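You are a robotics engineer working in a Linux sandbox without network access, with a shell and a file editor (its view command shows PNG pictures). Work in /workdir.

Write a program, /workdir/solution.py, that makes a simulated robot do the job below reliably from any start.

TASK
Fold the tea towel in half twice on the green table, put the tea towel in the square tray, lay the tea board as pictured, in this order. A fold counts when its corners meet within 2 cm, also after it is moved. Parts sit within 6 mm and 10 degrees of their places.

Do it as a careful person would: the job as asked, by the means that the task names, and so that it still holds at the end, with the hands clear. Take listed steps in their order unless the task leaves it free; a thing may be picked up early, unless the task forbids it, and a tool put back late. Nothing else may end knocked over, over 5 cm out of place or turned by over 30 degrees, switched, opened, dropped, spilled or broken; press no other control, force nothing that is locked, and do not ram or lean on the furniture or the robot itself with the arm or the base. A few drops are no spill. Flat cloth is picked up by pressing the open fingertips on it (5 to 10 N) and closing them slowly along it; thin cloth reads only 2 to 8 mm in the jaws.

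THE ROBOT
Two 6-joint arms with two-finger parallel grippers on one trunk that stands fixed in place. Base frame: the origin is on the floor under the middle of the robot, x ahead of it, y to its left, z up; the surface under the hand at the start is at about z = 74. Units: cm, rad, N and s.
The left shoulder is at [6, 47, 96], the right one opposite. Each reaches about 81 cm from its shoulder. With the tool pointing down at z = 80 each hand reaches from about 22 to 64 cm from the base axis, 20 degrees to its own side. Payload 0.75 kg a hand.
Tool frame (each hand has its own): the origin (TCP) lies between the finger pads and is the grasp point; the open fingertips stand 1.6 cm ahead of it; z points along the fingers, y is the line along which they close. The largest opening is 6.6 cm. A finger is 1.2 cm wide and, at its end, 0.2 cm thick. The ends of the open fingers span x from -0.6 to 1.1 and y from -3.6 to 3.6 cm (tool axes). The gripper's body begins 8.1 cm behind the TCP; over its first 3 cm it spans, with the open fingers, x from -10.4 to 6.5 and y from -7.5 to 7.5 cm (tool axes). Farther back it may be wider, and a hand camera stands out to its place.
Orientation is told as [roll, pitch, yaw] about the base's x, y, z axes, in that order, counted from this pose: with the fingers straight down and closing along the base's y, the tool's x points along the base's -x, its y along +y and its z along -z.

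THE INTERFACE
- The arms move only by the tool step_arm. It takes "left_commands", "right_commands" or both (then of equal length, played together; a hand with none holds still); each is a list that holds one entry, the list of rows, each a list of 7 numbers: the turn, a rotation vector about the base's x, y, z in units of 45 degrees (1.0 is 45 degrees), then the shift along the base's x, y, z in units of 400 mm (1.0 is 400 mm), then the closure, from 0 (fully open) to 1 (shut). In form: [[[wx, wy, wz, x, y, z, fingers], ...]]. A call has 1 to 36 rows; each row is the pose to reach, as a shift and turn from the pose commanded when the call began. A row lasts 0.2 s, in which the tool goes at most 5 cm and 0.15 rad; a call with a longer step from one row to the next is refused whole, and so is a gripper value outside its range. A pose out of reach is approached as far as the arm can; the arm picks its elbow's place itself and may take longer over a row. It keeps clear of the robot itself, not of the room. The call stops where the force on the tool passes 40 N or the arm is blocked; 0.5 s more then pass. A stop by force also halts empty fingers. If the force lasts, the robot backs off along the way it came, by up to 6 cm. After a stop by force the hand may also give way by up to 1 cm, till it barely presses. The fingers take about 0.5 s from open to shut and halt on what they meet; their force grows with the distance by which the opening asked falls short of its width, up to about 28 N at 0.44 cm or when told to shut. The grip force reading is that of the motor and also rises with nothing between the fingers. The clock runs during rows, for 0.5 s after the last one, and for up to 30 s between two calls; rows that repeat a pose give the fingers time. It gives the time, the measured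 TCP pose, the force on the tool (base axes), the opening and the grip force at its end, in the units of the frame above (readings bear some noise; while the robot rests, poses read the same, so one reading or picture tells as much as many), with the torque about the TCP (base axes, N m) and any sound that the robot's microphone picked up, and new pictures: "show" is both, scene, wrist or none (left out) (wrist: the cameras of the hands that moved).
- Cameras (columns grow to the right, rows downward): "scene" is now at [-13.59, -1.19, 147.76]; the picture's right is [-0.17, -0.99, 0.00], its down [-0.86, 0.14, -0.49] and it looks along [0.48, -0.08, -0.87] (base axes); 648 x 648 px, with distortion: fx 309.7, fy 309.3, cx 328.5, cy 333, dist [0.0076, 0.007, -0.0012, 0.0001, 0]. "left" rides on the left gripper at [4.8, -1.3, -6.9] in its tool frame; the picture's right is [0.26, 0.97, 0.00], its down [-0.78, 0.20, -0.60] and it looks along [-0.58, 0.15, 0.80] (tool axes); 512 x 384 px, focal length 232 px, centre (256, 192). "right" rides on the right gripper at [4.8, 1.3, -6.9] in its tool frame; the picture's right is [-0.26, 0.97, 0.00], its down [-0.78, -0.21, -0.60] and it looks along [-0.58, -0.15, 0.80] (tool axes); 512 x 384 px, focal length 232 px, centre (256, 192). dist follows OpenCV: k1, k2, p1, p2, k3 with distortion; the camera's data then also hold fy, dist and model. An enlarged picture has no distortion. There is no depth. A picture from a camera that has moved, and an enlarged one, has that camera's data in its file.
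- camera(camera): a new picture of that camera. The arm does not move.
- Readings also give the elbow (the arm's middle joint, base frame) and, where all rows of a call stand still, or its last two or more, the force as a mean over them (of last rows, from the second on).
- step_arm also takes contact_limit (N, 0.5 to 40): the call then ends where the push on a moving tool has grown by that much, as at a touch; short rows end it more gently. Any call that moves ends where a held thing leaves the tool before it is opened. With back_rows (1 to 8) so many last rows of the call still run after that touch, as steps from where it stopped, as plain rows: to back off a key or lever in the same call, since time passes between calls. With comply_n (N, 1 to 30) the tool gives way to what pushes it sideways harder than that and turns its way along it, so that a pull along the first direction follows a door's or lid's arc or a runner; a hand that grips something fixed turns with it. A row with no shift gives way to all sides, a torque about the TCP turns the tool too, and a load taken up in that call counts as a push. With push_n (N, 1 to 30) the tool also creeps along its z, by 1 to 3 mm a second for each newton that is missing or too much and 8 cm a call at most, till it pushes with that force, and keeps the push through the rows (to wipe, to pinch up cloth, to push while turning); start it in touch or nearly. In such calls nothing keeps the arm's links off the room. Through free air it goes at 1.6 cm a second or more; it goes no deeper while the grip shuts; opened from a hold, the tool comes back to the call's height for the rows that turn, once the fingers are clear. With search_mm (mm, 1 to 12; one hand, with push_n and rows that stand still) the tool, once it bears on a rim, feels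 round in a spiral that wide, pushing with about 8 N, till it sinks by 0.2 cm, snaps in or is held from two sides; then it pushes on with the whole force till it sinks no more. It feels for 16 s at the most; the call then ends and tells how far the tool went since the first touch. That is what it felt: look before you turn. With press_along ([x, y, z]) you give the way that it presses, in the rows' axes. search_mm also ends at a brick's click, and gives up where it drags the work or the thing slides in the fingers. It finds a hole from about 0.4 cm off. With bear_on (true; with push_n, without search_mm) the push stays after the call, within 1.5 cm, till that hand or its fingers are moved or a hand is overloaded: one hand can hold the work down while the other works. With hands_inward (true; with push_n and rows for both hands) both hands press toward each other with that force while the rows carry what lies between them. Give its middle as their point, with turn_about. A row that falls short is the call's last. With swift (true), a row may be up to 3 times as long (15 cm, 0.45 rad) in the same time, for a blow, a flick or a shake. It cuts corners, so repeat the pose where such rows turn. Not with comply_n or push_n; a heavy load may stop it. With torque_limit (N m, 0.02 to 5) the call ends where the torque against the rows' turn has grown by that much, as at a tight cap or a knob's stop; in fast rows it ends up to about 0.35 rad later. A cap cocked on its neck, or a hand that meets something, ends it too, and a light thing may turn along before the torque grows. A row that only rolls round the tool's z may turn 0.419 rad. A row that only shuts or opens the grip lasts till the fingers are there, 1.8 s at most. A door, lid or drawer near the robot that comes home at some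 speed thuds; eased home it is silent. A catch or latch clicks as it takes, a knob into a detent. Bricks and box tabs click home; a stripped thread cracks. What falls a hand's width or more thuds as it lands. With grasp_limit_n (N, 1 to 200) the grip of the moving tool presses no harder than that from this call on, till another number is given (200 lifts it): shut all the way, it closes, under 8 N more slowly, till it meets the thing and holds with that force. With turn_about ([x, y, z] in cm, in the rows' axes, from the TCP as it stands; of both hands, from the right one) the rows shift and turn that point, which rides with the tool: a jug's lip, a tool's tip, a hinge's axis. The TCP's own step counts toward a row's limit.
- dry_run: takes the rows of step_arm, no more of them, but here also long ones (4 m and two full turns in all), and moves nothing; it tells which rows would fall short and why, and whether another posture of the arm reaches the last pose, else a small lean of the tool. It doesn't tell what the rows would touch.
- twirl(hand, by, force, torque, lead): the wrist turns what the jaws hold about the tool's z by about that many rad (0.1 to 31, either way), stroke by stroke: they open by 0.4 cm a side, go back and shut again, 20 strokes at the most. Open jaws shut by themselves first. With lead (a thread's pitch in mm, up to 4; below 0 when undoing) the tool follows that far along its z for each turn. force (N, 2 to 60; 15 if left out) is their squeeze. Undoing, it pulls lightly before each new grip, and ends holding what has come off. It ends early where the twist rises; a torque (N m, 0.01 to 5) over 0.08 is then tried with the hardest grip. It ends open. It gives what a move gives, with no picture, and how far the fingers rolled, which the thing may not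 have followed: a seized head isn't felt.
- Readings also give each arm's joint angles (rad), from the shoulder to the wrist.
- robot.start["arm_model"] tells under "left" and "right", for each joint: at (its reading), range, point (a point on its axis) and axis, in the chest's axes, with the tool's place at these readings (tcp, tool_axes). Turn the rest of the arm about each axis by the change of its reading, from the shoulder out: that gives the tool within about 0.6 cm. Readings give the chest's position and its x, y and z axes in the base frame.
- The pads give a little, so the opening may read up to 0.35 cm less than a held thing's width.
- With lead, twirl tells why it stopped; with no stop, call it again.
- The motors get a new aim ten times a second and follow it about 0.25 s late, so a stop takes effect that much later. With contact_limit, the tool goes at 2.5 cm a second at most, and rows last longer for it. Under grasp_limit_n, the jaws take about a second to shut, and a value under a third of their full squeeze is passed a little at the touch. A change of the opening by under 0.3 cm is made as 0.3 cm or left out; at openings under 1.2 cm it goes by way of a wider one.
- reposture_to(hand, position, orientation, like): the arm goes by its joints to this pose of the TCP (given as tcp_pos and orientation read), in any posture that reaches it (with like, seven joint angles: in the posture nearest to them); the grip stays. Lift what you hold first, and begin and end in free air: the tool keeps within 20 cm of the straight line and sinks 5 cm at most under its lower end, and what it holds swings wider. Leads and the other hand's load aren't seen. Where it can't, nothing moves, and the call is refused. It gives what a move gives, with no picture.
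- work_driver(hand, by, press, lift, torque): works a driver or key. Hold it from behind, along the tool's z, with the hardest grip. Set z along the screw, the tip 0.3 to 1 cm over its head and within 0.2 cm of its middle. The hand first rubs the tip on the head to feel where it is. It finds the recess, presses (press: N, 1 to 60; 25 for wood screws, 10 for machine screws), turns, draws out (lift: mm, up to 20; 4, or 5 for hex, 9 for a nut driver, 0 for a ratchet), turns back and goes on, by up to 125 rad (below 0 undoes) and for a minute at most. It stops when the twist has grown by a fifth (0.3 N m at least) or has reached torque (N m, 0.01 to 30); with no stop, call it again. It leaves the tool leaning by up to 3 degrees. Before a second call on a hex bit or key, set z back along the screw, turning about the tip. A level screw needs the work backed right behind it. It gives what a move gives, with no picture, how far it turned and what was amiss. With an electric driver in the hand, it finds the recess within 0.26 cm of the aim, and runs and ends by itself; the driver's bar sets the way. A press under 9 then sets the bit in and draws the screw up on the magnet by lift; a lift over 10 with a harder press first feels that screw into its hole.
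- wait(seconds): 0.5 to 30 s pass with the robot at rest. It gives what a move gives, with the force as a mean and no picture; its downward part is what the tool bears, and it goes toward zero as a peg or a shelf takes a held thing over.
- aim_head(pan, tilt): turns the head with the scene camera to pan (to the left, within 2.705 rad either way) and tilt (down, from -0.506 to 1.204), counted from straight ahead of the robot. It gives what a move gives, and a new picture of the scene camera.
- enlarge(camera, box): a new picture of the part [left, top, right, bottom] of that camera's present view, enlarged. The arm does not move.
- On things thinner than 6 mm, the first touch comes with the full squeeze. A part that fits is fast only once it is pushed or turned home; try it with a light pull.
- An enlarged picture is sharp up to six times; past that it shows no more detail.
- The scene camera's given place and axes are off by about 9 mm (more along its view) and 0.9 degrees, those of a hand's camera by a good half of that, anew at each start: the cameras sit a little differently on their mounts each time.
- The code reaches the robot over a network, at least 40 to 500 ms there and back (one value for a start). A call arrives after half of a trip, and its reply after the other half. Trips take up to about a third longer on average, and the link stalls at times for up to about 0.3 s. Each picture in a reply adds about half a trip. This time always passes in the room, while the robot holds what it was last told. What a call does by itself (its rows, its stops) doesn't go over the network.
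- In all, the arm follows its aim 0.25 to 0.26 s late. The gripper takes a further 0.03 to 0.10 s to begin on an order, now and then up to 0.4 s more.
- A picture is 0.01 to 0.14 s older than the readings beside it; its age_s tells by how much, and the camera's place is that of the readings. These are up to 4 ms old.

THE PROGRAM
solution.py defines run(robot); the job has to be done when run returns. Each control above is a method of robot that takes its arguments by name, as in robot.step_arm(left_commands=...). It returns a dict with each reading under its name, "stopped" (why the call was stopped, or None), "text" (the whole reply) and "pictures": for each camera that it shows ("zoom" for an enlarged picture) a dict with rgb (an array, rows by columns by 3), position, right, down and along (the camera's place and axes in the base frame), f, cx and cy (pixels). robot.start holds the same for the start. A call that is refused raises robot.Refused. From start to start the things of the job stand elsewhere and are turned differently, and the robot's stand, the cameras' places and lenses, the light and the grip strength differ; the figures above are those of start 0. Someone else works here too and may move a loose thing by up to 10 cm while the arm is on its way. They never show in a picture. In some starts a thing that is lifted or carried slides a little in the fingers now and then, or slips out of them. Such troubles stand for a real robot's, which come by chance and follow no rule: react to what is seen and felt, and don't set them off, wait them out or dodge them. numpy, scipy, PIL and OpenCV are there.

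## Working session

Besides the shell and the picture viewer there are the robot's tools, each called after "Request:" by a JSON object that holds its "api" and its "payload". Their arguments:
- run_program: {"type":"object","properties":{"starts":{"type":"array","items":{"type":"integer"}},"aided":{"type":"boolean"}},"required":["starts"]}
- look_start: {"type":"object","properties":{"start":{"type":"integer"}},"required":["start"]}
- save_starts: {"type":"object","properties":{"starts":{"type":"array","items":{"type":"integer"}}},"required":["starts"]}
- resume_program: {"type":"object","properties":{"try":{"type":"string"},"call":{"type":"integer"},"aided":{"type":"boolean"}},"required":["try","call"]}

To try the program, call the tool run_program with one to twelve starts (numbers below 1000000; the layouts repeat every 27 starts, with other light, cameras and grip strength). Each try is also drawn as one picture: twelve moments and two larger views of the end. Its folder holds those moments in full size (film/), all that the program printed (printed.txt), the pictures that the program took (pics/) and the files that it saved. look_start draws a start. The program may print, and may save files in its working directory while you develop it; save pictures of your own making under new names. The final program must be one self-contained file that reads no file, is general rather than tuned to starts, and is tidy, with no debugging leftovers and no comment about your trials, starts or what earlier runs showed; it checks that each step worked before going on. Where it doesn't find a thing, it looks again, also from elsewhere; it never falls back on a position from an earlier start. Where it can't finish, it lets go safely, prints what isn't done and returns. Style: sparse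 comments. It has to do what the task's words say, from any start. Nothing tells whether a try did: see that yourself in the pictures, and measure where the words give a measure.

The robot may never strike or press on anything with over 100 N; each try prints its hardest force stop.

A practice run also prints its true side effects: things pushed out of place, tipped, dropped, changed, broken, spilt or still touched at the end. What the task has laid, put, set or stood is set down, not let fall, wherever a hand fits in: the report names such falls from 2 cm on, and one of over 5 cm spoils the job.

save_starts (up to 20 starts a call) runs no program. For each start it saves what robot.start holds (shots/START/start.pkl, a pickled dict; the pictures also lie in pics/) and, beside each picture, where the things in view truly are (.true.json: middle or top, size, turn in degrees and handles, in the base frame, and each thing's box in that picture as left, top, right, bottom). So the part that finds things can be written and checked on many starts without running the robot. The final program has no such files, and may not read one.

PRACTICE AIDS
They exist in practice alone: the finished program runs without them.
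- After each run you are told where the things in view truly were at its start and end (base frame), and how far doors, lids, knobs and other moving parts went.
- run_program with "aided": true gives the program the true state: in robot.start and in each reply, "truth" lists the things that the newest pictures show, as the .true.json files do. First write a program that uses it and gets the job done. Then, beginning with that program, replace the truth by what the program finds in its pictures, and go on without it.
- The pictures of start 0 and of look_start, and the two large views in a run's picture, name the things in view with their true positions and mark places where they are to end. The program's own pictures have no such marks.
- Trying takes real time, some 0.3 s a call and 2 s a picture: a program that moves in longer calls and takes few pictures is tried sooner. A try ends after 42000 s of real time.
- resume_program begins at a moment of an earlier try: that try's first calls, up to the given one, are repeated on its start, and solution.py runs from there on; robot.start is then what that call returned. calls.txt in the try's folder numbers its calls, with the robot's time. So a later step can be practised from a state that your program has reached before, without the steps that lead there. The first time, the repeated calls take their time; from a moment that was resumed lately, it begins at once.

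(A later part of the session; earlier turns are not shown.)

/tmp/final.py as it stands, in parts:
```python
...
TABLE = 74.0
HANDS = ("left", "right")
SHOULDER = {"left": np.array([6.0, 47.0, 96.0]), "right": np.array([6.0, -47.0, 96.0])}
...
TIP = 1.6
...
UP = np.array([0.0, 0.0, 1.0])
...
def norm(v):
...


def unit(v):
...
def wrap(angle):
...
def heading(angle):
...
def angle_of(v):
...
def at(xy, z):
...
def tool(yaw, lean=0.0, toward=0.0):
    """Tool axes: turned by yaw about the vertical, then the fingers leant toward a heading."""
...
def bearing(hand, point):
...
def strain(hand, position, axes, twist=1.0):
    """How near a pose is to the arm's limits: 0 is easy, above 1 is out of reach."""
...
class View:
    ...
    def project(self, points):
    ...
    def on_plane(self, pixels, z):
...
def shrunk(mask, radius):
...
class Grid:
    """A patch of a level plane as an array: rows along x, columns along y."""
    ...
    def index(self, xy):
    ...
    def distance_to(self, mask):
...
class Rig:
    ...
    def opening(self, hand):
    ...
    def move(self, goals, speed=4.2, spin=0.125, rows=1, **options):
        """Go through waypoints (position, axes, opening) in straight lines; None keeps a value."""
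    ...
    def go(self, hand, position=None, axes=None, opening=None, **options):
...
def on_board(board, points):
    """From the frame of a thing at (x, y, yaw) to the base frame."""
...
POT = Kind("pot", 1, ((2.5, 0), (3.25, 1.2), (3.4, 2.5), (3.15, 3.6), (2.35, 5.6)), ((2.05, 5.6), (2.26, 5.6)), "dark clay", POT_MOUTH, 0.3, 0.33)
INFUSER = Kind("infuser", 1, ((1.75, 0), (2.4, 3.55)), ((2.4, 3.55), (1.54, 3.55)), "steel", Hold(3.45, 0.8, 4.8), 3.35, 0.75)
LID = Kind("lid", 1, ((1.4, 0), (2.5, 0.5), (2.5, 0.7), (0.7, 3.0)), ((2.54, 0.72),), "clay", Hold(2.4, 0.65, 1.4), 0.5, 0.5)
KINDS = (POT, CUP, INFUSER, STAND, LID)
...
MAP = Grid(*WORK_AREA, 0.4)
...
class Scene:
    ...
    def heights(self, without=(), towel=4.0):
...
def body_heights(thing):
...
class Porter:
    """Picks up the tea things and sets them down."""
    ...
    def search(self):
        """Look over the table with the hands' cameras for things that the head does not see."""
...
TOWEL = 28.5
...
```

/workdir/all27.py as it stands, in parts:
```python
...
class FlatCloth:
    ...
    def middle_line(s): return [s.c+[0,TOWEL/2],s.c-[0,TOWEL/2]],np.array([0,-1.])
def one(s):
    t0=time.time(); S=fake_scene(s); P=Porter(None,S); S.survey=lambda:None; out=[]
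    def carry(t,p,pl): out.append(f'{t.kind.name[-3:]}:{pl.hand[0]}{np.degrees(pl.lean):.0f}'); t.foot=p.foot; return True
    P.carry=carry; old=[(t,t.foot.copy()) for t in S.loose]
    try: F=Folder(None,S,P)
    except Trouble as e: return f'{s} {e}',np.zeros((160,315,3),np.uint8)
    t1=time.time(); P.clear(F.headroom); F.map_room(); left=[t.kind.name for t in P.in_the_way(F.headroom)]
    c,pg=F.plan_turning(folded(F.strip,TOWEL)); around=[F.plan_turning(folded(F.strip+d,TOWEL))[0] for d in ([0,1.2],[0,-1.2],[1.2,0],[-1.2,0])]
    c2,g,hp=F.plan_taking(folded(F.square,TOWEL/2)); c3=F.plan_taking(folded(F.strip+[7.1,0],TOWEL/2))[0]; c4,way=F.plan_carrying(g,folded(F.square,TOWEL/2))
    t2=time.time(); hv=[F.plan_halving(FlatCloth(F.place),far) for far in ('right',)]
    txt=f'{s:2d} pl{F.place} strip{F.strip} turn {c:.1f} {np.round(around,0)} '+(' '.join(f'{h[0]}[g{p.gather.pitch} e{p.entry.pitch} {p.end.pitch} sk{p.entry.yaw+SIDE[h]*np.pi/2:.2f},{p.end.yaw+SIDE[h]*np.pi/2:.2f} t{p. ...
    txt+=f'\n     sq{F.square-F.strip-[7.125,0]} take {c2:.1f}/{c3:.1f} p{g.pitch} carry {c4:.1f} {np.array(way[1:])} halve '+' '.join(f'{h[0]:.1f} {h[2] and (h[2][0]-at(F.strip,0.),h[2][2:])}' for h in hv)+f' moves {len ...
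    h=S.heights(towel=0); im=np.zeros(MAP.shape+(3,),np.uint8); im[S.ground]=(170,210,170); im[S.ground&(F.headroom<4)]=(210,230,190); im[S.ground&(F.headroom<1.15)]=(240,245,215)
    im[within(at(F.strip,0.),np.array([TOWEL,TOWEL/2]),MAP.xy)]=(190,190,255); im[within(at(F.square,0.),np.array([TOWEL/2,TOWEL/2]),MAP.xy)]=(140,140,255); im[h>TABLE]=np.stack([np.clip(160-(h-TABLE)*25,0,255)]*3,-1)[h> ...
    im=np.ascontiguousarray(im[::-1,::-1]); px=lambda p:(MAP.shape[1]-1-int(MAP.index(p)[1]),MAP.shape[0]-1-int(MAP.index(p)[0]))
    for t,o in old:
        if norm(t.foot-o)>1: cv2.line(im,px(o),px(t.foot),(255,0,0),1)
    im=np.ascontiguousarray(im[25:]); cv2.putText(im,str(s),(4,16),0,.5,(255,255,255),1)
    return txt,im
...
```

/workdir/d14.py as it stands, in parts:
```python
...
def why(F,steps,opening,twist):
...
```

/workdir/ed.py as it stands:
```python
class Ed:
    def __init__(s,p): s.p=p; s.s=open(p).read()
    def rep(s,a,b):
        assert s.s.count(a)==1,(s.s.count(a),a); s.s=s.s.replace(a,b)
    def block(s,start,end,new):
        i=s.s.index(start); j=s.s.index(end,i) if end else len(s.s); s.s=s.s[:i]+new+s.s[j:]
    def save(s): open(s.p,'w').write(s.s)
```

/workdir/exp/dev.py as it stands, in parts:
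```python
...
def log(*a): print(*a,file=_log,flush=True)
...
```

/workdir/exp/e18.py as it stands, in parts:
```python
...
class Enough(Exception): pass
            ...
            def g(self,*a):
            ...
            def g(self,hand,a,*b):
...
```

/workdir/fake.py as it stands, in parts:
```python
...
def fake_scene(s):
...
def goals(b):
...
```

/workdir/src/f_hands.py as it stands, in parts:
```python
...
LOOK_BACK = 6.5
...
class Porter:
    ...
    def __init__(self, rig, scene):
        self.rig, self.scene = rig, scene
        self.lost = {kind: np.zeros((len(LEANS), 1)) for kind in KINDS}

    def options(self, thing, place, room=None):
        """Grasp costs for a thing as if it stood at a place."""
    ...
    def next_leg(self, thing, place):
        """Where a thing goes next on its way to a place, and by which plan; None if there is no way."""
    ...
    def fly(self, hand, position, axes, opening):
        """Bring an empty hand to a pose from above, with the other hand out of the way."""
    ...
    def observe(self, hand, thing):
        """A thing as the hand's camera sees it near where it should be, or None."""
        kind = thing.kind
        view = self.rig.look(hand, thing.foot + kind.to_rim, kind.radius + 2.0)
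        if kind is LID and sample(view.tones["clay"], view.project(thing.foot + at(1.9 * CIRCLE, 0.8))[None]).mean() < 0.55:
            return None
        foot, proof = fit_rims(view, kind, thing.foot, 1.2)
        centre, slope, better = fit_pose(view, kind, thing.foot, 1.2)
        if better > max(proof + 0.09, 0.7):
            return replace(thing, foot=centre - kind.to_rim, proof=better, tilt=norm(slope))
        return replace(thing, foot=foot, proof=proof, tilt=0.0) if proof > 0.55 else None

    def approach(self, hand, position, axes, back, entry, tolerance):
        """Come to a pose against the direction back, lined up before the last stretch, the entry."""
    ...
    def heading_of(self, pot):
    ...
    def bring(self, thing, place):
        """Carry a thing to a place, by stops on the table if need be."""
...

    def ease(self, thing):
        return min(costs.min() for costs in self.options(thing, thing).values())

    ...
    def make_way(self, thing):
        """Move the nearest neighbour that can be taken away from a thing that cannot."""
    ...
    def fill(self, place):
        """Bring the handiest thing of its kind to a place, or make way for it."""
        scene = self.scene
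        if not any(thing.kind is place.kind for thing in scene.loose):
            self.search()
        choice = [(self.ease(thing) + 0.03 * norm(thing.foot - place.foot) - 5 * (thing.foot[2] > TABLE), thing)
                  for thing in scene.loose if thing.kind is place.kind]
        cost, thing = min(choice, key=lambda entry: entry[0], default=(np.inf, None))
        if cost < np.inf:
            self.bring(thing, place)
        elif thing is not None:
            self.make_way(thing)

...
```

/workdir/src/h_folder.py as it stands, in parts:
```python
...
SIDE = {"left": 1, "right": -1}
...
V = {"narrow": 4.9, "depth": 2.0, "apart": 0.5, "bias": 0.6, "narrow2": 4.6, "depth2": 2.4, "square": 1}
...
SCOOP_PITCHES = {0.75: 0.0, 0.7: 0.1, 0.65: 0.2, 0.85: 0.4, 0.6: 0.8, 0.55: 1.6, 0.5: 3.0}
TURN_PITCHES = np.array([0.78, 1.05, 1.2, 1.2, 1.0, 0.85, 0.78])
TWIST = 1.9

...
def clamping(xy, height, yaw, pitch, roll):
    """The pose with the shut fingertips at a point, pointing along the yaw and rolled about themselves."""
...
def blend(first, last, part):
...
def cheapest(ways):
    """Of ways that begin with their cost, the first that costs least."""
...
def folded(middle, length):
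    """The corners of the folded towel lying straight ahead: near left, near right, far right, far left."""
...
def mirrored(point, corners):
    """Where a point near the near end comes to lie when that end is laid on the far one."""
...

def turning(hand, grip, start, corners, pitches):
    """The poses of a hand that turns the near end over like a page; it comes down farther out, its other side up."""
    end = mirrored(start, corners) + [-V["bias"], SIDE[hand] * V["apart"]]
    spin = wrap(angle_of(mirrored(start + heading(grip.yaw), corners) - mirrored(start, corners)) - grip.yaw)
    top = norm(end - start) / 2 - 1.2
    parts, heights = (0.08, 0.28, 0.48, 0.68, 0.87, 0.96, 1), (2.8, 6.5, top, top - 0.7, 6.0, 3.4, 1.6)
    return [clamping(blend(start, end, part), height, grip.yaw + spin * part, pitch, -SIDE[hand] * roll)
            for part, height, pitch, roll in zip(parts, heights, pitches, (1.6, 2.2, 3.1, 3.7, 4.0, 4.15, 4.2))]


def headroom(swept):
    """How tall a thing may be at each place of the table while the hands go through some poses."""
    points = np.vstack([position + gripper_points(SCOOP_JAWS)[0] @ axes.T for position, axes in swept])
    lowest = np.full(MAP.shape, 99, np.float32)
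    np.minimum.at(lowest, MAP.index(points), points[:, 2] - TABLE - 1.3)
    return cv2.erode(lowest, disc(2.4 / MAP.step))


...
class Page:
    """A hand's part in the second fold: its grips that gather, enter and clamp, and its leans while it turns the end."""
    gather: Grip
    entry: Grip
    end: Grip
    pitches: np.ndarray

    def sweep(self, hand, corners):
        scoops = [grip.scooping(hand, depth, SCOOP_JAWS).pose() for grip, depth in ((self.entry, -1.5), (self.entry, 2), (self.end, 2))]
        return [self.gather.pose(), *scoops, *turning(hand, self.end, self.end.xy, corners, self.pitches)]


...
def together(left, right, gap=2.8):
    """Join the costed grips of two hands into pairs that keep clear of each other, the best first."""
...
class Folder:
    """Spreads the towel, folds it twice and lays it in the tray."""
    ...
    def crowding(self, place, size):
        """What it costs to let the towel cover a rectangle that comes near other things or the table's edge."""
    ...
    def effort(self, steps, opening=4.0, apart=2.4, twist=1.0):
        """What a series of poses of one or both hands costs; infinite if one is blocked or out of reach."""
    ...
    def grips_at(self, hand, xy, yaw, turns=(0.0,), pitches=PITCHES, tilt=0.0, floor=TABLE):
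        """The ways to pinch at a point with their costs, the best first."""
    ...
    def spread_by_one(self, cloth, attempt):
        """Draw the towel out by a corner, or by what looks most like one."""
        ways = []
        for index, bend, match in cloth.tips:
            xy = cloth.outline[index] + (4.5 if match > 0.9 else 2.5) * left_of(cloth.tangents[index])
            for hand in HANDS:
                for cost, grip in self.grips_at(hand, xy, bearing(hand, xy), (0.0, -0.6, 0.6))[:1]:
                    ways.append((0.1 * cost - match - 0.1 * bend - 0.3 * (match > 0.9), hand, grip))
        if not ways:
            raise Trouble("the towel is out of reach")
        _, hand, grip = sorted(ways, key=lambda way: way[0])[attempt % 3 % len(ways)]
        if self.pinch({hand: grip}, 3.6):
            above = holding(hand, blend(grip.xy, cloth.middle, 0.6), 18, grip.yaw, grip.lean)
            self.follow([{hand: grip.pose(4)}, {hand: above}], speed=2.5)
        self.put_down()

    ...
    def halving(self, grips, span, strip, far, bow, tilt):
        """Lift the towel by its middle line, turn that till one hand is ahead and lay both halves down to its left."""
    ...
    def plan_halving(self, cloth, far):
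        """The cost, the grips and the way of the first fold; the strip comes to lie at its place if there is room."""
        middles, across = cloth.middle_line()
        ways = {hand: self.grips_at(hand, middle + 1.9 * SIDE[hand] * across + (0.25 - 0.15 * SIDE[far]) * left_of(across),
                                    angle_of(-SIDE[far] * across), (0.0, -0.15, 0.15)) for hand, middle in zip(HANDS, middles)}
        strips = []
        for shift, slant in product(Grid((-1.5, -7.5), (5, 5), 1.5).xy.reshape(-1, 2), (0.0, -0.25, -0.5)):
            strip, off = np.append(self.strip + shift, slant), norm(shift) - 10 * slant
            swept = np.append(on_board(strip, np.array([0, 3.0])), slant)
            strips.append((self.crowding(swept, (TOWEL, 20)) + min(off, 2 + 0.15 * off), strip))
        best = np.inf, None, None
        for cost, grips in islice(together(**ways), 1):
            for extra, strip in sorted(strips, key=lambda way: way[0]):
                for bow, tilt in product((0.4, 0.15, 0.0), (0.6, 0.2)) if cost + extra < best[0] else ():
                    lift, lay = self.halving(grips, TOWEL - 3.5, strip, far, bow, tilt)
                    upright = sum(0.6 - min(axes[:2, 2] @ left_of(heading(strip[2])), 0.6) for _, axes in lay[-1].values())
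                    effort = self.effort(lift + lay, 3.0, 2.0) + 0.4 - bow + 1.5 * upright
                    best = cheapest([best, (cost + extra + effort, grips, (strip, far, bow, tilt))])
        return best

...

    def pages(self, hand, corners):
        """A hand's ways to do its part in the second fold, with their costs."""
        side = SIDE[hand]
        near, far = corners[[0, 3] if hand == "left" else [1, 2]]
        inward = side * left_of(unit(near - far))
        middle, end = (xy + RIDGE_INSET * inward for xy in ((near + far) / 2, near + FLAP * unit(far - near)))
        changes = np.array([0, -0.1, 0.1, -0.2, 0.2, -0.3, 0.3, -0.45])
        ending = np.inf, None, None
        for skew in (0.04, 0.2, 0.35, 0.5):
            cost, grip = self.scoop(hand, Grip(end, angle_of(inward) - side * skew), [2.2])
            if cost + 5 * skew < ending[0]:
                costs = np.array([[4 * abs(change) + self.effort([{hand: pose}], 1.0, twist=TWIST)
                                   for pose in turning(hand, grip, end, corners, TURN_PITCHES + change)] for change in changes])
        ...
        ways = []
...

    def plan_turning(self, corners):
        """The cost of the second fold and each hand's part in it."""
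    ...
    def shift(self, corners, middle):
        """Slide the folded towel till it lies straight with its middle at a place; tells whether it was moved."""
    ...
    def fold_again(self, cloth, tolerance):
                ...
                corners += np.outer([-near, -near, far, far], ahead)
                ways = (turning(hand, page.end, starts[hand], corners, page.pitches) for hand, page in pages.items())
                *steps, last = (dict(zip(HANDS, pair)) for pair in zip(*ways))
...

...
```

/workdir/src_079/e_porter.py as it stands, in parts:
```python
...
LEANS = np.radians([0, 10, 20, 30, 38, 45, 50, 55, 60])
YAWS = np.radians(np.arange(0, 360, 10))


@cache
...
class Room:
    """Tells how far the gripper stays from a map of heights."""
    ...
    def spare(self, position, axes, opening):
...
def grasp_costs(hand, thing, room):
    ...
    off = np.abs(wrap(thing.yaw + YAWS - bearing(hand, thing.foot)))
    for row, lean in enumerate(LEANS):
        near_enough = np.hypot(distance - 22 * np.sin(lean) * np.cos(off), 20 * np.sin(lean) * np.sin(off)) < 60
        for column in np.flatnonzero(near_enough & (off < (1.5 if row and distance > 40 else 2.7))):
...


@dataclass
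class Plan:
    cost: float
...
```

```bash
cd /workdir && cat > p.py <<'E'
from ed import Ed
e=Ed('src/h_folder.py')
e.rep('''TURN_PITCHES = np.array([0.78, 1.05, 1.2, 1.2, 1.0, 0.85, 0.78])
''','''# The steps of turning an end over, as (part of the way, height, pitch, roll), and changes to them with their costs.
TURN = np.array([[0.08, 2.8, 0.78, 1.6], [0.28, 6.5, 1.05, 2.2], [0.48, 9.9, 1.2, 3.1], [0.68, 9.2, 1.2, 3.7],
                 [0.87, 6.0, 1.0, 4.0], [0.96, 3.4, 0.85, 4.15], [1.0, 1.6, 0.78, 4.2]])
DODGES = sorted((1.5 * rise + 4 * abs(pitch) - 4 * roll, (0, rise, pitch, roll))
                for rise, pitch, roll in product((0, 0.8, 1.6), (0, -0.1, 0.1, -0.2, 0.2, -0.35), (0, -0.3)))
''')
e.block('''def turning(hand''','''def headroom''','''def turning(hand, grip, start, corners, steps):
    """The poses of a hand that turns the near end over like a page; it comes down farther out, its other side up."""
    end = mirrored(start, corners) + [-V["bias"], SIDE[hand] * V["apart"]]
    spin = wrap(angle_of(mirrored(start + heading(grip.yaw), corners) - mirrored(start, corners)) - grip.yaw)
    return [clamping(blend(start, end, part), height, grip.yaw + spin * part, pitch, -SIDE[hand] * roll)
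            for part, height, pitch, roll in steps]


''')
e.rep('''and its leans while it turns the end."""''','''and its steps that turn the end over."""''')
e.rep('''    pitches: np.ndarray
''','''    steps: np.ndarray
''')
e.rep('corners, self.pitches)','corners, self.steps)'); e.rep('corners, page.pitches)','corners, page.steps)')
e.rep('''    def pages(self, hand, corners):''','''    def fit_turn(self, hand, grip, corners):
        """The cost and the steps of turning the end over, each changed as little as reach and room allow."""
        costs, steps = np.full(len(TURN), np.inf), TURN.copy()
        for extra, dodge in DODGES:
            poor = np.flatnonzero(costs > extra + 0.3)
            for k, pose in zip(poor, turning(hand, grip, grip.xy, corners, TURN[poor] + dodge) if len(poor) else ()):
                cost = extra + self.effort([{hand: pose}], 1.0, twist=TWIST)
                if cost < costs[k]:
                    costs[k], steps[k] = cost, TURN[k] + dodge
        return costs.max(), steps

    def pages(self, hand, corners):''')
e.rep('''        changes = np.array([0, -0.1, 0.1, -0.2, 0.2, -0.3, 0.3, -0.45])
''','')
e.block('''                costs = np.array([[4 * abs(change)''','''        ways = []
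        for skew in (0.0, 0.15, 0.3) if''','''                turn_cost, steps = self.fit_turn(hand, grip, corners)
                ending = cheapest([ending, (cost + 5 * skew + turn_cost, grip, steps)])
''')
e.rep('''Grid((-1.5, -7.5), (5, 5), 1.5)''','''Grid((-1.5, -7.5), (6.5, 5), 1.5)''')
e.rep('''product(Grid((-1.5, -7.5), (6.5, 5), 1.5).xy.reshape(-1, 2), (0.0, -0.25, -0.5))''','''product(Grid((-1.5, -7.5), (6.5, 5), 1.5).xy.reshape(-1, 2), (0.0, -0.25, -0.5))''')
e.save()
E
python3 p.py; sed -i 's/t{p.pitches\[\[2,6\]\]}/t{p.steps[6,1:]}/' all27.py; cat > d16.py <<'E'
from all27 import *
from d14 import why
S=fake_scene(23); F=Folder(None,S,Porter(None,S)); print(F.strip,F.square)
for x in (39.2,40.4,41.6): print(x,[float(round(F.plan_turning(folded(np.array([x,y]),TOWEL))[0],1)) for y in np.arange(-12,-19,-1.)])
for x in (40,42,43.6):
  for y in (-20.8,-22):
    cloth=FlatCloth(np.array([x,y])); r=F.plan_halving(cloth,'right'); print(x,y,r[0],r[2])
cloth=FlatCloth(np.array([40,-20.8])); far='right'
middles, across = cloth.middle_line()
ways = {hand: F.grips_at(hand, middle + 1.9 * SIDE[hand] * across, angle_of(-SIDE[far] * across)) for hand, middle in zip(HANDS, middles)}
for cost, grips in islice(together(**ways), 1):
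    for st in ([44,-17,-.5],[44,-19,-.5],[43,-19,-.6],[42,-17,-.7],[43,-20,-.25]):
        st=np.array(st); lift,lay=F.halving(grips,TOWEL-3.5,st,far,0.15,0.2)
        print('    ',st,'crowd %.1f'%F.crowding(np.append(on_board(st,np.array([0,3.])),st[2]),(TOWEL,20)),why(F,lift+lay,3.0,1.0))
E
python3 d16.py
```

```text
[ 39.15 -15.05] [ 37.27 -12.05]
39.2 [inf, 7.2, 5.5, 4.8, 4.6, 5.3, 7.5]
40.4 [inf, 8.1, 5.5, 5.1, 5.3, 7.0, 9.0]
41.6 [inf, 9.1, 6.4, 6.5, inf, inf, inf]
40 -20.8 8.2277295993872 (array([ 45.15, -21.05,  -0.5 ]), 'right', 0.0, 0.2)
40 -22 8.323789093656746 (array([ 45.15, -21.05,  -0.5 ]), 'right', 0.0, 0.2)
42 -20.8 8.424660512443147 (array([ 45.15, -21.05,  -0.5 ]), 'right', 0.0, 0.2)
42 -22 8.548891493350567 (array([ 45.15, -21.05,  -0.5 ]), 'right', 0.0, 0.2)
43.6 -20.8 inf None
43.6 -22 10.695527639696204 (array([ 45.15, -21.05,  -0.5 ]), 'right', 0.0, 0.2)
     [ 44.  -17.   -0.5] crowd 18.0 l st0.66 sp-0.1@19 | r st0.64 sp3.5@16 gap 4.8
     [ 44.  -19.   -0.5] crowd 7.0 l st0.70 sp-0.1@19 | r st0.64 sp3.1@16 gap 5.3
     [ 43.  -19.   -0.6] crowd 3.9 l st0.69 sp-0.5@19 | r st0.58 sp3.7@19 gap 6.2
     [ 42.  -17.   -0.7] crowd 18.0 l st0.63 sp-0.5@19 | r st0.57 sp4.7@12 gap 6.3
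     [ 43.   -20.    -0.25] crowd 0.0 l st1.20@19(q[ 1.42  0.69  0.42 -1.59] r58) sp-0.9@19 | r st0.60 sp3.5@16 gap 4.4
```

```bash
cd /workdir && cat > p.py <<'E'
from ed import Ed
e=Ed('all27.py')
e.rep('''    h=S.heights(towel=0); im=''','''    F.slide=lambda g,sh: out.append([round(x.pitch,1) for x in g.values()])
    if hv[0][2]:
        st=hv[0][2][0]; c=on_board(st,folded(np.zeros(2),TOWEL)); k=F.plan_turning(c)[0]; txt+=f' | there {k:.1f} shift {F.shift(c,F.strip)} {out[-1]}'
    txt+=f' sqshift {F.shift(folded(F.strip+[7.1,0],TOWEL/2),F.square)} {out[-1]} flat {F.shift(folded(F.place,TOWEL)+[[0,7],[0,-7],[0,-7],[0,7]],F.place-[4,0])}'
    h=S.heights(towel=0); im=''')
e.rep("""+(' '.join(f'{h[0]}[g""","""+('' and ' '.join(f'{h[0]}[g""")
e.rep("\\n     sq"," sq")
e.save()
E
python3 p.py; (OMP_NUM_THREADS=1 timeout 570 python3 all27.py > all27.txt 2>&1 &) ; grep -vE "^STATE|adjust" runs/079_start46/log.txt | grep -nE "pot|stopped" | cut -c1-220 | head -20; ls runs/079_start46 | tr '\n' ' ' | cut -c1-1500
```

```text
1:scene [ 46.16 -44.61   4.71] [58.27 22.04  1.28] [('pot', array([ 79.92, -44.72]), np.float64(1.0)), ('cup stand', array([ 36.24, -12.44]), np.float64(0.98)), ('cup stand', array([30.08, 26.16]), np.float64(0.98)), ('c
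63:   #213 observe pot exp [ 79.96 -44.72  74.  ] seen-exp [-0.04  0.16  0.  ] true-exp [-0.1   0.11  0.  ] tilt 0 0.0 proof 0.58 open 3.08
64:#211-219 t=343.2 rt=945 take pot[ 79.96 -44.72  74.  ]y4.71p1.00 <right c6.1 l50 80>80> -> False
65:#211-219 t=343.2 rt=945 carry pot[ 79.96 -44.72  74.  ]y4.71p1.00 pot[35.2  0.  74. ]y7.16p0.00 <right c6.1 l50 80>80> -> False
66:   #221 observe pot exp [ 54.96 -44.66  75.6 ] seen-exp None true-exp [28.9  -0.75 -1.6 ] tilt 0  open 6.59
67:#219-221 t=345.9 rt=951 judge pot[ 54.96 -44.66  75.6 ]y4.71p0.00 None -> False
68:#225-225 t=348.9 rt=960 make_way pot[ 83.96 -45.52  74.  ]y4.59p1.00 -> False
69:   #227 observe pot exp [ 54.96 -44.66  75.6 ] seen-exp None true-exp [28.9  -0.75 -1.6 ] tilt 0  open 6.59
70:#225-227 t=352.7 rt=967 judge pot[ 54.96 -44.66  75.6 ]y4.71p0.00 None -> False
71:#231-231 t=355.8 rt=977 make_way pot[ 83.96 -45.52  74.  ]y4.59p1.00 -> False
72:   #233 observe pot exp [ 54.96 -44.66  75.6 ] seen-exp None true-exp [28.9  -0.75 -1.6 ] tilt 0  open 6.59
73:#231-233 t=359.6 rt=984 judge pot[ 54.96 -44.66  75.6 ]y4.71p0.00 None -> False
74:#237-237 t=362.8 rt=995 make_way pot[ 83.96 -45.52  74.  ]y4.59p1.00 -> False
75:   #239 observe pot exp [ 54.96 -44.66  75.6 ] seen-exp None true-exp [28.9  -0.75 -1.6 ] tilt 0  open 6.59
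76:#237-239 t=366.7 rt=1002 judge pot[ 54.96 -44.66  75.6 ]y4.71p0.00 None -> False
77:#243-243 t=369.7 rt=1012 make_way pot[ 83.96 -45.52  74.  ]y4.59p1.00 -> False
78:   #245 observe pot exp [ 54.96 -44.66  75.6 ] seen-exp None true-exp [28.9  -0.75 -1.6 ] tilt 0  open 6.59
79:#243-245 t=373.6 rt=1018 judge pot[ 54.96 -44.66  75.6 ]y4.71p0.00 None -> False
80:#249-249 t=376.7 rt=1029 make_way pot[ 83.96 -45.52  74.  ]y4.59p1.00 -> False
81:   #251 observe pot exp [ 54.96 -44.66  75.6 ] seen-exp None true-exp [28.9  -0.75 -1.6 ] tilt 0  open 6.59
calib.pkl calls.txt film film.png log.txt pics printed.txt solution.py w0026_observe.jpg w0026_observe.pkl w0032_in_hand.jpg w0032_in_hand.pkl w0038_observe.jpg w0038_observe.pkl w0044_observe.jpg w0044_observe.pkl w0050_in_hand.jpg w0050_in_hand.pkl w0057_observe.jpg w0057_observe.pkl w0063_in_hand.jpg w0063_in_hand.pkl w0070_observe.jpg w0070_observe.pkl w0076_observe.jpg w0076_observe.pkl w0083_in_hand.jpg w0083_in_hand.pkl w0089_observe.jpg w0089_observe.pkl w0095_observe.jpg w0095_observe.pkl w0101_in_hand.jpg w0101_in_hand.pkl w0109_observe.jpg w0109_observe.pkl w0115_in_hand.jpg w0115_in_hand.pkl w0122_observe.jpg w0122_observe.pkl w0128_observe.jpg w0128_observe.pkl w0135_in_hand.jpg w0135_in_hand.pkl w0141_observe.jpg w0141_observe.pkl w0147_observe.jpg w0147_observe.pkl w0155_in_hand.jpg w0155_in_hand.pkl w0162_observe.jpg w0162_observe.pkl w0168_in_hand.jpg w0168_in_hand.pkl w0175_observe.jpg w0175_observe.pkl w0181_observe.jpg w0181_observe.pkl w0187_in_hand.jpg w0187_in_hand.pkl w0194_observe.jpg w0194_observe.pkl w0200_in_hand.jpg w0200_in_hand.pkl w0207_observe.jpg w0207_observe.pkl w0213_observe.jpg w0213_observe.pkl w0221_observe.jpg w0221_observe.pkl w0227_observe.jpg w0227_observe.pkl w0233_observe.jpg w0233_observe.pkl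 w0239_observe.jpg w0239_observe.pkl w0245_observe.jpg w0245_observe.pkl w0251_observe.jpg w0251_observe.pkl w0257_observe.jpg w0257_observe.pkl w0263_observe.jpg w0263_observe.pkl w0269_observe.jpg w0269_observe.pkl w0275_observe.jpg w0275_o
```

```bash
cd /workdir && sed -n '212,222p' runs/079_start46/calls.txt | cut -c1-250; for s in 50 47 66; do echo == $s; grep -E "(observe|take|in_hand) pot" runs/079_start$s/log.txt | grep -v "seen-exp None" | cut -c1-200 | head -8; done; python3 - <<'E'
import cv2,numpy as np,glob,re
ims=[]
for s in (46,50,47,66):
    L=[l for l in open(f'runs/079_start{s}/log.txt') if 'observe pot' in l]; n=int(re.search(r'#(\d+)',L[0]).group(1)); ims.append(cv2.resize(cv2.imread(f'runs/079_start{s}/w{n:04d}_observe.jpg'),(512,384)))
cv2.imwrite('pics/b.png',np.vstack([np.hstack(ims[:2]),np.hstack(ims[2:])]))
E
```

```text
212 333.3 s step_arm
213 333.4 s enlarge
214 334.8 s step_arm
215 335.8 s step_arm
216 337.4 s step_arm
217 338.6 s step_arm
218 339.8 s step_arm
219 343.2 s step_arm
220 345.9 s step_arm
221 346.0 s enlarge
222 348.9 s step_arm
== 50
   #194 observe pot exp [ 79.8  -51.72  74.  ] seen-exp [ 0.83 -0.01 -0.03] true-exp [-0.2 -0.2  0. ] tilt 0 0.6 proof 0.76 open 3.16
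#192-205 t=311.7 rt=839 take pot[ 79.8  -51.72  74.  ]y3.51p1.00 <right c9.5 l55 160>160> -> False
== 47
   #187 observe pot exp [ 77.92 -39.8   74.  ] seen-exp [ 0.59  0.07 -0.23] true-exp [0.2  0.02 0.  ] tilt 0 1.1 proof 0.78 open 3.1
#185-193 t=348.5 rt=925 take pot[ 77.92 -39.8   74.  ]y6.04p0.97 <right c4.7 l45 10>10> -> False
   #201 observe pot exp [ 78.72 -39.48  74.  ] seen-exp [ 0.71  0.11 -0.21] true-exp [ 0.2 -0.   0. ] tilt 0 0.9 proof 0.78 open 3.07
#199-207 t=371.7 rt=981 take pot[ 78.72 -39.48  74.  ]y6.06p0.96 <right c5.1 l50 20>20> -> False
#221-223 t=397.0 rt=1035 take pot[ 73.76 -41.4   74.  ]y0.68p0.84 <right c4.4 l30 330>330> -> False
#237-239 t=422.6 rt=1088 take pot[ 73.84 -41.36  74.  ]y0.68p0.81 <right c4.6 l30 330>330> -> False
#253-255 t=448.6 rt=1142 take pot[ 73.72 -41.4   74.  ]y0.63p0.83 <right c3.9 l30 330>330> -> False
#269-271 t=474.9 rt=1193 take pot[ 73.72 -41.36  74.  ]y0.66p0.84 <right c3.7 l38 330>330> -> False
== 66
   #208 observe pot exp [ 77.64 -43.12  74.  ] seen-exp [ 0.31  0.06 -0.2 ] true-exp [-0.24 -0.26  0.  ] tilt 0 0.6 proof 0.74 open 3.1
#206-214 t=351.4 rt=982 take pot[ 77.64 -43.12  74.  ]y3.72p1.00 <right c4.8 l38 140>140> -> True
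   #217 in_hand pot exp [31.37 -1.28 74.62] seen-exp [ 0.09 -0.48  0.21] true-exp [ 0.13  0.5  -0.82] tilt 11 lev 0.0 open 0.38
#224-226 t=378.8 rt=1057 take pot[31.6 -0.8 74. ]y0.12p1.00 <right c0.1 l0 70>70> -> False
   #234 observe pot exp [31.44  0.   74.  ] seen-exp [ 0.16 -0.04  0.  ] true-exp [0.36 0.02 0.  ] tilt 0 0.0 proof 0.61 open 0.67
#232-238 t=402.9 rt=1106 take pot[31.44  0.   74.  ]y0.12p0.88 <right c0.1 l0 80>80> -> True
   #240 in_hand pot exp [ 53.85 -38.11  78.22] seen-exp [-0.17  0.1   0.04] true-exp [-0.25 -0.26 -0.22] tilt 2 lev 0.0 open 1.87
   #246 observe pot exp [ 53.81 -38.26  75.6 ] seen-exp [ 0.2  -0.04  0.  ] true-exp [ 0.09 -0.32  0.  ] tilt 0 0.0 proof 0.79 open 6.6
```

View /workdir/pics/b.png

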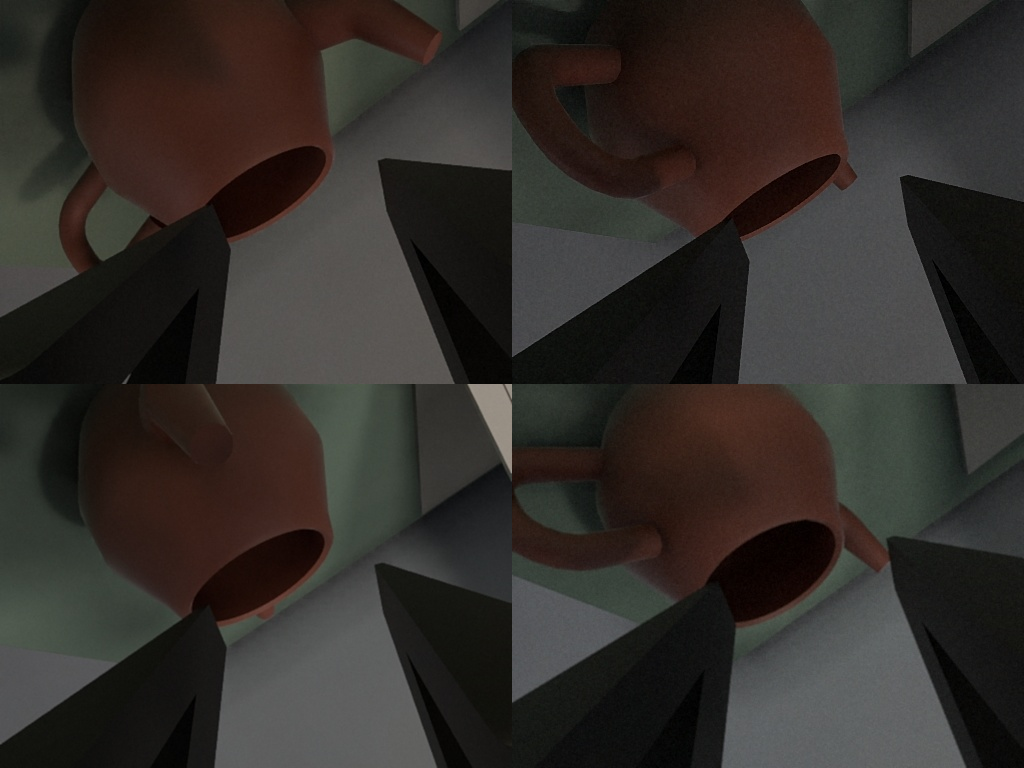

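```bash
cd /workdir && cat all27.txt | cut -c1-250; cat > p.py <<'E'
from ed import Ed
e=Ed('src/e_porter.py')
e.rep('''    for row, lean in enumerate(LEANS):
        near_enough''','''    for row, lean in enumerate(LEANS[:5] if thing.kind is POT else LEANS):
        near_enough''')
e.rep('''@dataclass
class Plan:''','''def limb_grasps(hand, pot):
    """Poses that pinch the pot's handle or its spout, each with a cost."""
    limb = at(heading(pot.yaw), 0.0)
    for lean, off, side in product(LEANS[2:], (0.0, -0.25, 0.25, -0.5, 0.5), (1, -1)):
        along = tool(0, lean, bearing(hand, pot.foot) + off)[:, 2]
        facing, normal = unit(at(along, 0.0)) @ limb, np.cross(UP, limb)
        grasps = [(0.0, (4.6 + 0.7 * facing ** 2) * limb + 4.65 * UP, np.cross(limb, along))] if facing < 0.6 else []
        grasps += [(0.5, 4.1 * UP - 5.15 * limb, normal - (normal @ along) * along)] if facing > 0.7 else []
        for cost, point, closing in grasps:
            closing = side * unit(closing)
            axes = np.c_[np.cross(closing, along), closing, along]
            yield cost + 2 * lean + abs(off) + 2 * (1 - abs(facing)), pot.foot + point + (0.9 - TIP) * along, axes


def plan_pull(scene, hand, pot):
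    """The pose and the shift that draw the pot toward a hand's shoulder over free table, or None."""
    heights = scene.heights([pot])
    room, own, gap = Room(heights), Room(np.maximum(body_heights(pot), TABLE)), MAP.distance_to(heights > TABLE)
    spine, radii = pot.foot[:2] + np.outer([-5.2, -3, 0, 3, 5.8], heading(pot.yaw)), np.array([0.7, 1.2, POT.radius, 1.0, 0.8])
    shifts = [-length * heading(bearing(hand, pot.foot) + off) for length in range(4, 15) for off in np.arange(-0.9, 1, 0.3)]
    shifts = [shift for shift in shifts if shrunk(scene.ground, 4.5 / MAP.step)[MAP.index(pot.foot[:2] + shift)]
              and all(np.all(gap[MAP.index(spine + part * shift)] > radii + 1.2 * part) for part in (0.25, 0.5, 0.75, 1))]
    grasps = [(cost + 2 * strain(hand, position, axes, 1.6) ** 2, position, axes) for cost, position, axes in limb_grasps(hand, pot)
              if own.spare(position, axes, LIMB_JAWS) > 0.1 and strain(hand, position, axes, 1.6) < 1]
    for shift in sorted(shifts, key=lambda shift: max(norm((pot.foot - SHOULDER[hand])[:2] + shift), 61) + 0.1 * norm(shift)):
        for _, position, axes in sorted(grasps, key=lambda grasp: grasp[0]):
            if all(room.spare(position + at(part * shift, 0.0), axes, LIMB_JAWS) > 0.4 for part in (0, 0.33, 0.67, 1)):
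                return position, axes, at(shift, 0.0)
    return None


@dataclass
class Plan:''')
e.rep('''YAWS = np.radians(np.arange(0, 360, 10))
''','''YAWS = np.radians(np.arange(0, 360, 10))
LIMB_JAWS = 2.8
''')
e.save()
e=Ed('src/f_hands.py')
e.rep('''        if better > max(proof + 0.09, 0.7):
            return replace(thing, foot=centre - kind.to_rim, proof=better, tilt=norm(slope))
''','''        if better > max(proof + 0.09, 0.7):
            if norm(slope) < 0.06 and (centre - kind.to_rim - thing.foot)[2] < 0.35:
                centre = view.on_plane(view.project(centre), (thing.foot + kind.to_rim)[2])
            return replace(thing, foot=centre - kind.to_rim, proof=better, tilt=norm(slope))
''')
e.rep('''    def ease(self, thing):''','''    def pull(self, pot):
        """Draw the pot nearer by its handle or spout if it stands too far off for its mouth; tells whether that was tried."""
        rig, hand = self.rig, min(HANDS, key=lambda hand: norm(pot.foot - SHOULDER[hand]))
        if norm((pot.foot - SHOULDER[hand])[:2]) < 65.5 or self.pulls == 3:
            return False
        pot.yaw = self.heading_of(pot)
        plan = plan_pull(self.scene, hand, pot)
        if plan is None:
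            return False
        position, axes, shift = plan
        self.pulls += 1
        self.fly(hand, position - LOOK_BACK * axes[:, 2], axes, LIMB_JAWS)
        if self.approach(hand, position, axes, -axes[:, 2], 1.8, 0.25):
            rig.move({hand: [(None, None, 0.0)] * 2}, grasp_limit_n=200)
            if 0.3 < rig.opening(hand) < 1.8:
                position = rig.position(hand)
                rig.move({hand: [(position + part * shift + 0.9 * UP, axes, None) for part in (0.08, 1)]}, speed=0.8, rows=3)
                rig.go(hand, position + shift + 0.1 * UP, axes, rows=3)
        position, axes = rig.pose(hand)
        rig.move({hand: [(None, None, LIMB_JAWS)] * 2 + [(position - back * axes[:, 2], None, None) for back in (2.5, LOOK_BACK)]}, rows=3)
        return True

    def ease(self, thing):''')
e.rep('''        self.lost = {kind: np.zeros((len(LEANS), 1)) for kind in KINDS}
''','''        self.lost = {kind: np.zeros((len(LEANS), 1)) for kind in KINDS}
        self.pulls = 0
''')
e.rep('''        if cost < np.inf:
            self.bring(thing, place)
        elif thing is not None:
            self.make_way(thing)''','''        if thing is None or thing.kind is POT and self.pull(thing):
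            return
        if cost < np.inf:
            self.bring(thing, place)
        else:
            self.make_way(thing)''')
e.save()
E
python3 p.py; cat > d17.py <<'E'
from fake import *
def setup(s):
    S=fake_scene(s); S.towel[:]=False; G=goals(S.board); S.laid=G[:6]; S.loose=[t for t in S.loose if t.kind in (POT,INFUSER,LID)]; return S,G,[t for t in S.loose if t.kind is POT][0]
for s in range(27):
    S,G,pot=setup(s); d=norm((pot.foot-SHOULDER['right'])[:2]); t0=time.time(); out=f'{s:2d} d {d:.1f} rel {np.degrees(wrap(pot.yaw-bearing("right",pot.foot))):4.0f}'
    if d>=65.5:
        pl=plan_pull(S,'right',pot)
        if pl:
            p,a,sh=pl; out+=f' lean {np.degrees(np.arccos(-a[2,2])):.0f} ytilt {np.degrees(np.arcsin(a[2,1])):.0f} limb {(p+TIP*a[:,2]-pot.foot)[:2]@heading(pot.yaw):.1f} st {strain("right",p,a,1.6):.2f} shift {sh[:2]}'; pot.foot=pot.foot+sh; out+=f' -> {norm((pot.foot-SHOULDER["right"])[:2]):.1f}'
        else: out+=' NONE'
    P=Porter(None,S); t=pot; g=G[6]; o=''
    for k in range(4):
        stop,pl=P.next_leg(t,g) or (None,None)
        if stop is None: o+='FAIL'; break
        o+=f" {pl.hand[0]}{np.degrees(pl.lean):.0f}"; t.foot,t.yaw=stop.foot,stop.yaw
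        if stop is g: break
    print(out,'|',o,round(time.time()-t0,1),flush=True)
for yaw in range(0,360,20):
    S,G,pot=setup(19); pot.yaw=np.radians(yaw); pl=plan_pull(S,'right',pot); print(yaw,pl and (round(np.degrees(np.arccos(-pl[1][2,2]))),round(float(norm(pl[2])))),end='; ')
E
python3 d17.py
```

```text
 0 pl[44.  -4.4] strip[40.4 -2.4] turn 0.6 [1. 2. 2. 1.]  sq[-3. -3.] take 0.7/0.9 p0.7 carry 0.1 [-0.06  0.   18.  ] halve 4.0 (array([1.5, 0. , 0. ]), (0.15, 0.6)) moves 4  t3,4,5 | there 1.6 shift True [np.float64(0.4), np.float64(0.2)] sqshift Tr
 1 pl[ 44.  -12.8] strip[40.4  -7.05] turn 2.3 [2. 3. 3. 2.]  sq[-9.  0.] take 0.7/inf p0.7 carry 0.2 [ 0.06  0.   18.  ] halve 6.2 (array([ 3.  , -3.  , -0.25]), (0.15, 0.2)) moves 4  t4,4,3 | there inf shift True [np.float64(0.4), np.float64(0.2)] 
 2 pl[43.6  0. ] strip[41.65 -0.5 ] turn 0.6 [1. 1. 1. 1.]  sq[0. 0.] take 1.1/1.1 p0.7 carry 0.2 [-0.06  0.   18.  ] halve 2.8 (array([0., 0., 0.]), (0.15, 0.6)) moves 4  t2,4,2 | there 0.6 shift False ser:r20 sqshift False ser:r20 flat True
 3 pl[44.  0.] strip[41.65 -0.5 ] turn 0.6 [1. 1. 1. 1.]  sq[0. 0.] take 1.0/1.0 p0.75 carry 0.5 [ 0.42  0.   18.  ] halve 2.8 (array([0., 0., 0.]), (0.15, 0.6)) moves 5  t2,5,2 | there 0.6 shift False cup:l10 sqshift False cup:l10 flat True
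 4 pl[44.   7.6] strip[40.2  4.6] turn 1.2 [2. 1. 1. 1.]  sq[-3. -3.] take 0.7/1.6 p0.75 carry 0.1 [ 0.3  0.  18. ] halve 6.0 (array([ 0., -3.,  0.]), (0.15, 0.2)) moves 5  t5,5,4 | there 4.8 shift True [np.float64(0.4), np.float64(0.5)] sqshift True
 5 pl[ 43.6 -15.6] strip[ 40.4 -11.1] turn 2.0 [3. 3. 3. 2.]  sq[-6.  3.] take 0.7/inf p0.7 carry 0.5 [ 0.06  0.   18.  ] halve 6.2 (array([ 3.  , -1.5 , -0.25]), (0.15, 0.2)) moves 4  t4,4,4 | there inf shift True [np.float64(0.4), np.float64(0.0)] 
 6 pl[44.  -4.8] strip[40.2 -2.8] turn 1.0 [1. 2. 2. 1.]  sq[-3. -3.] take 0.7/0.8 p0.7 carry 0.2 [ 0.06  0.   18.  ] halve 4.0 (array([0., 0., 0.]), (0.15, 0.2)) moves 5  t5,4,7 | there 1.0 shift False cup:l38 sqshift True [np.float64(0.7), np.float
 7 pl[48.4 -0.4] strip[41.45 -0.9 ] turn 2.2 [2. 2. 2. 2.]  sq[0. 0.] take 1.2/1.2 p0.65 carry 0.2 [-0.18  0.   18.  ] halve 3.4 (array([0., 0., 0.]), (0.15, 0.2)) moves 4  t8,4,4 | there 2.2 shift False cup:l20 sqshift False cup:l20 flat True
 8 pl[44.  -6.4] strip[41.65 -3.15] turn 0.7 [1. 1. 2. 1.]  sq[-3. -3.] take 0.7/4.1 p0.7 carry 0.3 [ 0.06  0.   18.  ] halve 4.2 (array([0., 0., 0.]), (0.15, 0.2)) moves 5  t3,5,5 | there 0.7 shift False cup:l20 sqshift True [np.float64(0.7), np.flo
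 9 pl[44. -4.] strip[42.9  -0.75] turn 0.7 [1. 2. 2. 1.]  sq[-3. -3.] take 0.7/1.8 p0.7 carry 0.3 [-0.06  0.   18.  ] halve 3.0 (array([0., 0., 0.]), (0.15, 0.6)) moves 6  t3,5,2 | there 0.7 shift False cup:r38 sqshift True [np.float64(0.7), np.float
10 pl[43.6 -4. ] strip[41.65 -0.75] turn 1.5 [1. 2. 2. 1.]  sq[-3. -3.] take 0.7/3.3 p0.7 carry 0.2 [ 0.06  0.   18.  ] halve 3.9 (array([ 0. , -1.5,  0. ]), (0.15, 0.6)) moves 5  t3,4,5 | there 2.3 shift True [np.float64(0.4), np.float64(0.5)] sqshi
11 pl[44.  -8.4] strip[41.65 -5.15] turn 1.9 [2. 2. 2. 2.]  sq[-6. -3.] take 0.7/1.2 p0.7 carry 0.3 [-0.06  0.   18.  ] halve 3.7 (array([0., 0., 0.]), (0.15, 0.2)) moves 5  t3,4,4 | there 1.9 shift False ser:r20 sqshift True [np.float64(0.8), np.flo
12 pl[44.  -0.8] strip[41.65 -2.55] turn 0.7 [1. 1. 1. 1.]  sq[0. 0.] take 0.9/0.9 p0.7 carry 0.3 [ 0.06  0.   18.  ] halve 2.4 (array([0., 0., 0.]), (0.15, 0.6)) moves 3  t2,3,1 | there 0.7 shift False cup:l0 sqshift False cup:l0 flat True
13 pl[43.6 -1.2] strip[41.65  2.05] turn 1.3 [1. 2. 1. 1.]  sq[-3. -3.] take 0.8/1.5 p0.7 carry 0.3 [ 0.06  0.   18.  ] halve 4.3 (array([ 0. , -1.5,  0. ]), (0.15, 0.6)) moves 6  t2,5,4 | there 2.1 shift True [np.float64(0.4), np.float64(0.5)] sqshi
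14 pl[43.6  0. ] strip[41.65 -0.5 ] turn 0.6 [1. 1. 1. 1.]  sq[0. 0.] take 1.0/1.0 p0.75 carry 0.2 [-0.18  0.   18.  ] halve 2.8 (array([0., 0., 0.]), (0.15, 0.6)) moves 3  t2,3,2 | there 0.6 shift False lid:r10 sqshift False lid:r10 flat True
15 pl[44.  0.] strip[41.65 -0.5 ] turn 0.6 [1. 1. 1. 1.]  sq[0. 0.] take 1.0/1.0 p0.75 carry 0.2 [-0.18  0.   18.  ] halve 2.8 (array([0., 0., 0.]), (0.15, 0.6)) moves 5  t2,4,2 | there 0.6 shift False and:l0 sqshift False and:l0 flat True
16 pl[44.  -9.6] strip[41.65 -5.1 ] turn 1.9 [2. 2. 2. 2.]  sq[-6. -3.] take 0.7/2.3 p0.7 carry 0.3 [ 0.06  0.   18.  ] halve 5.3 (array([ 4.5, -1.5, -0.5]), (0.15, 0.6)) moves 5  t3,4,5 | there inf shift True [np.float64(0.5), np.float64(0.4)] sqshi
17 pl[43.6 -6.4] strip[41.65 -1.9 ] turn 0.7 [1. 1. 2. 1.]  sq[-6.  0.] take 0.7/inf p0.7 carry 0.3 [ 0.06  0.   18.  ] halve 5.3 (array([ 4.5, -3. , -0.5]), (0.15, 0.6)) moves 5  t3,4,4 | there inf shift True [np.float64(0.4), np.float64(0.4)] sqshi
18 pl[ 43.6 -14.4] strip[40.4  -8.65] turn 2.6 [2. 3. 4. 2.]  sq[-9.  0.] take 0.7/inf p0.7 carry 0.4 [ 0.06  0.   18.  ] halve 6.2 (array([ 3.  , -1.5 , -0.25]), (0.15, 0.2)) moves 4  t4,4,3 | there inf shift True [np.float64(0.2), np.float64(0.0)] 
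19 pl[44.  -7.6] strip[41.65 -8.1 ] turn 1.7 [2. 2. 2. 1.]  sq[-3.  0.] take 0.8/1.8 p0.7 carry 0.3 [-0.18  0.   18.  ] halve 4.8 (array([0., 0., 0.]), (0.15, 0.2)) moves 4  t3,3,7 | there 1.7 shift False and:l30 sqshift True [np.float64(0.8), np.flo
20 pl[48.4 -7.6] strip[45.2 -3.1] turn 1.3 [2. 2. 2. 1.]  sq[-6.  0.] take 0.7/7.1 p0.7 carry 0.4 [ 0.18  0.   18.  ] halve 4.6 (array([ 0. , -1.5,  0. ]), (0.4, 0.2)) moves 4  t4,3,4 | there 2.8 shift True [np.float64(0.4), np.float64(0.6)] sqshift 
 0 d 70.1 rel  -62 lean 45 ytilt 18 limb -4.6 st 0.27 shift [-9.42 -3.36] -> 60.6 |  r10 0.6
 1 d 65.4 rel   13 |  r20 0.2
 2 d 63.8 rel  -96 |  r20 0.3
 3 d 66.8 rel   50 lean 30 ytilt -15 limb -4.8 st 0.00 shift [-5.96 -0.69] -> 60.8 |  r10 r0 1.3
 4 d 68.1 rel  125 lean 30 ytilt -21 limb 4.7 st 0.14 shift [-6.81 -1.63] -> 61.1 |  r10 0.6
 5 d 66.7 rel  110 lean 30 ytilt -25 limb 4.6 st 0.11 shift [-6.   -0.09] -> 60.7 |  r20 0.5
 6 d 68.2 rel  153 lean 20 ytilt 9 limb 4.9 st 0.38 shift [-7.65  2.33] -> 60.6 |  r10 0.6
 7 d 68.9 rel -180 lean 20 ytilt -0 limb 5.0 st 0.37 shift [-6.32  3.01] -> 63.3 |  r20 r0 1.4
 8 d 59.7 rel   85 |  r10 0.3
 9 d 57.1 rel  -95 |  r0 0.3
10 d 54.8 rel  -58 |  r0 0.2
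11 d 57.0 rel   84 |  r0 0.1
12 d 71.5 rel -150 lean 38 ytilt -21 limb 4.6 st 0.08 shift [-10.66   2.73] -> 61.1 |  r10 0.3
13 d 64.8 rel  159 |  r20 0.1
14 d 67.7 rel  138 lean 30 ytilt -15 limb 4.7 st 0.00 shift [-6.21 -3.22] -> 61.0 |  r10 0.3
15 d 65.4 rel  130 |  r20 r0 0.5
16 d 63.3 rel  -43 |  r20 0.1
17 d 68.4 rel   81 lean 38 ytilt -36 limb 4.9 st 0.42 shift [-7.91  1.17] -> 60.8 |  r10 r0 0.6
18 d 65.9 rel  176 lean 20 ytilt 1 limb 5.0 st 0.00 shift [-4.99 -0.24] -> 60.9 |  r10 0.6
19 d 73.9 rel  -91 lean 55 ytilt 54 limb 4.8 st 0.78 shift [-12.99  -0.46] -> 60.9 |  r10 0.5
20 d 72.2 rel  -19 lean 38 ytilt 9 limb -4.6 st 0.09 shift [-6.96 -0.72] -> 65.2 |  r20 0.5
21 d 65.3 rel  -16 |  r20 0.2
22 d 61.2 rel  -67 |  r10 0.3
23 d 72.9 rel -155 lean 38 ytilt -18 limb 4.7 st 0.11 shift [-11.97   0.81] -> 60.9 |  r10 0.5
24 d 68.4 rel -132 lean 30 ytilt 18 limb 4.7 st 0.08 shift [-7.27  3.33] -> 60.8 |  r10 0.6
25 d 70.5 rel  160 lean 30 ytilt 11 limb 4.8 st 0.07 shift [-9.36 -3.52] -> 61.0 |  r10 0.6
26 d 65.2 rel -160 |  r20 0.3
0 (38, 12); 20 (38, 12); 40 (45, 13); 60 (50, 13); 80 None; 100 (50, 13); 120 (50, 13); 140 (45, 12); 160 (38, 11); 180 (38, 11); 200 (38, 11); 220 (45, 12); 240 (50, 13); 260 (50, 13); 280 (55, 13); 300 None; 320 (45, 13); 340 (38, 12); 
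```

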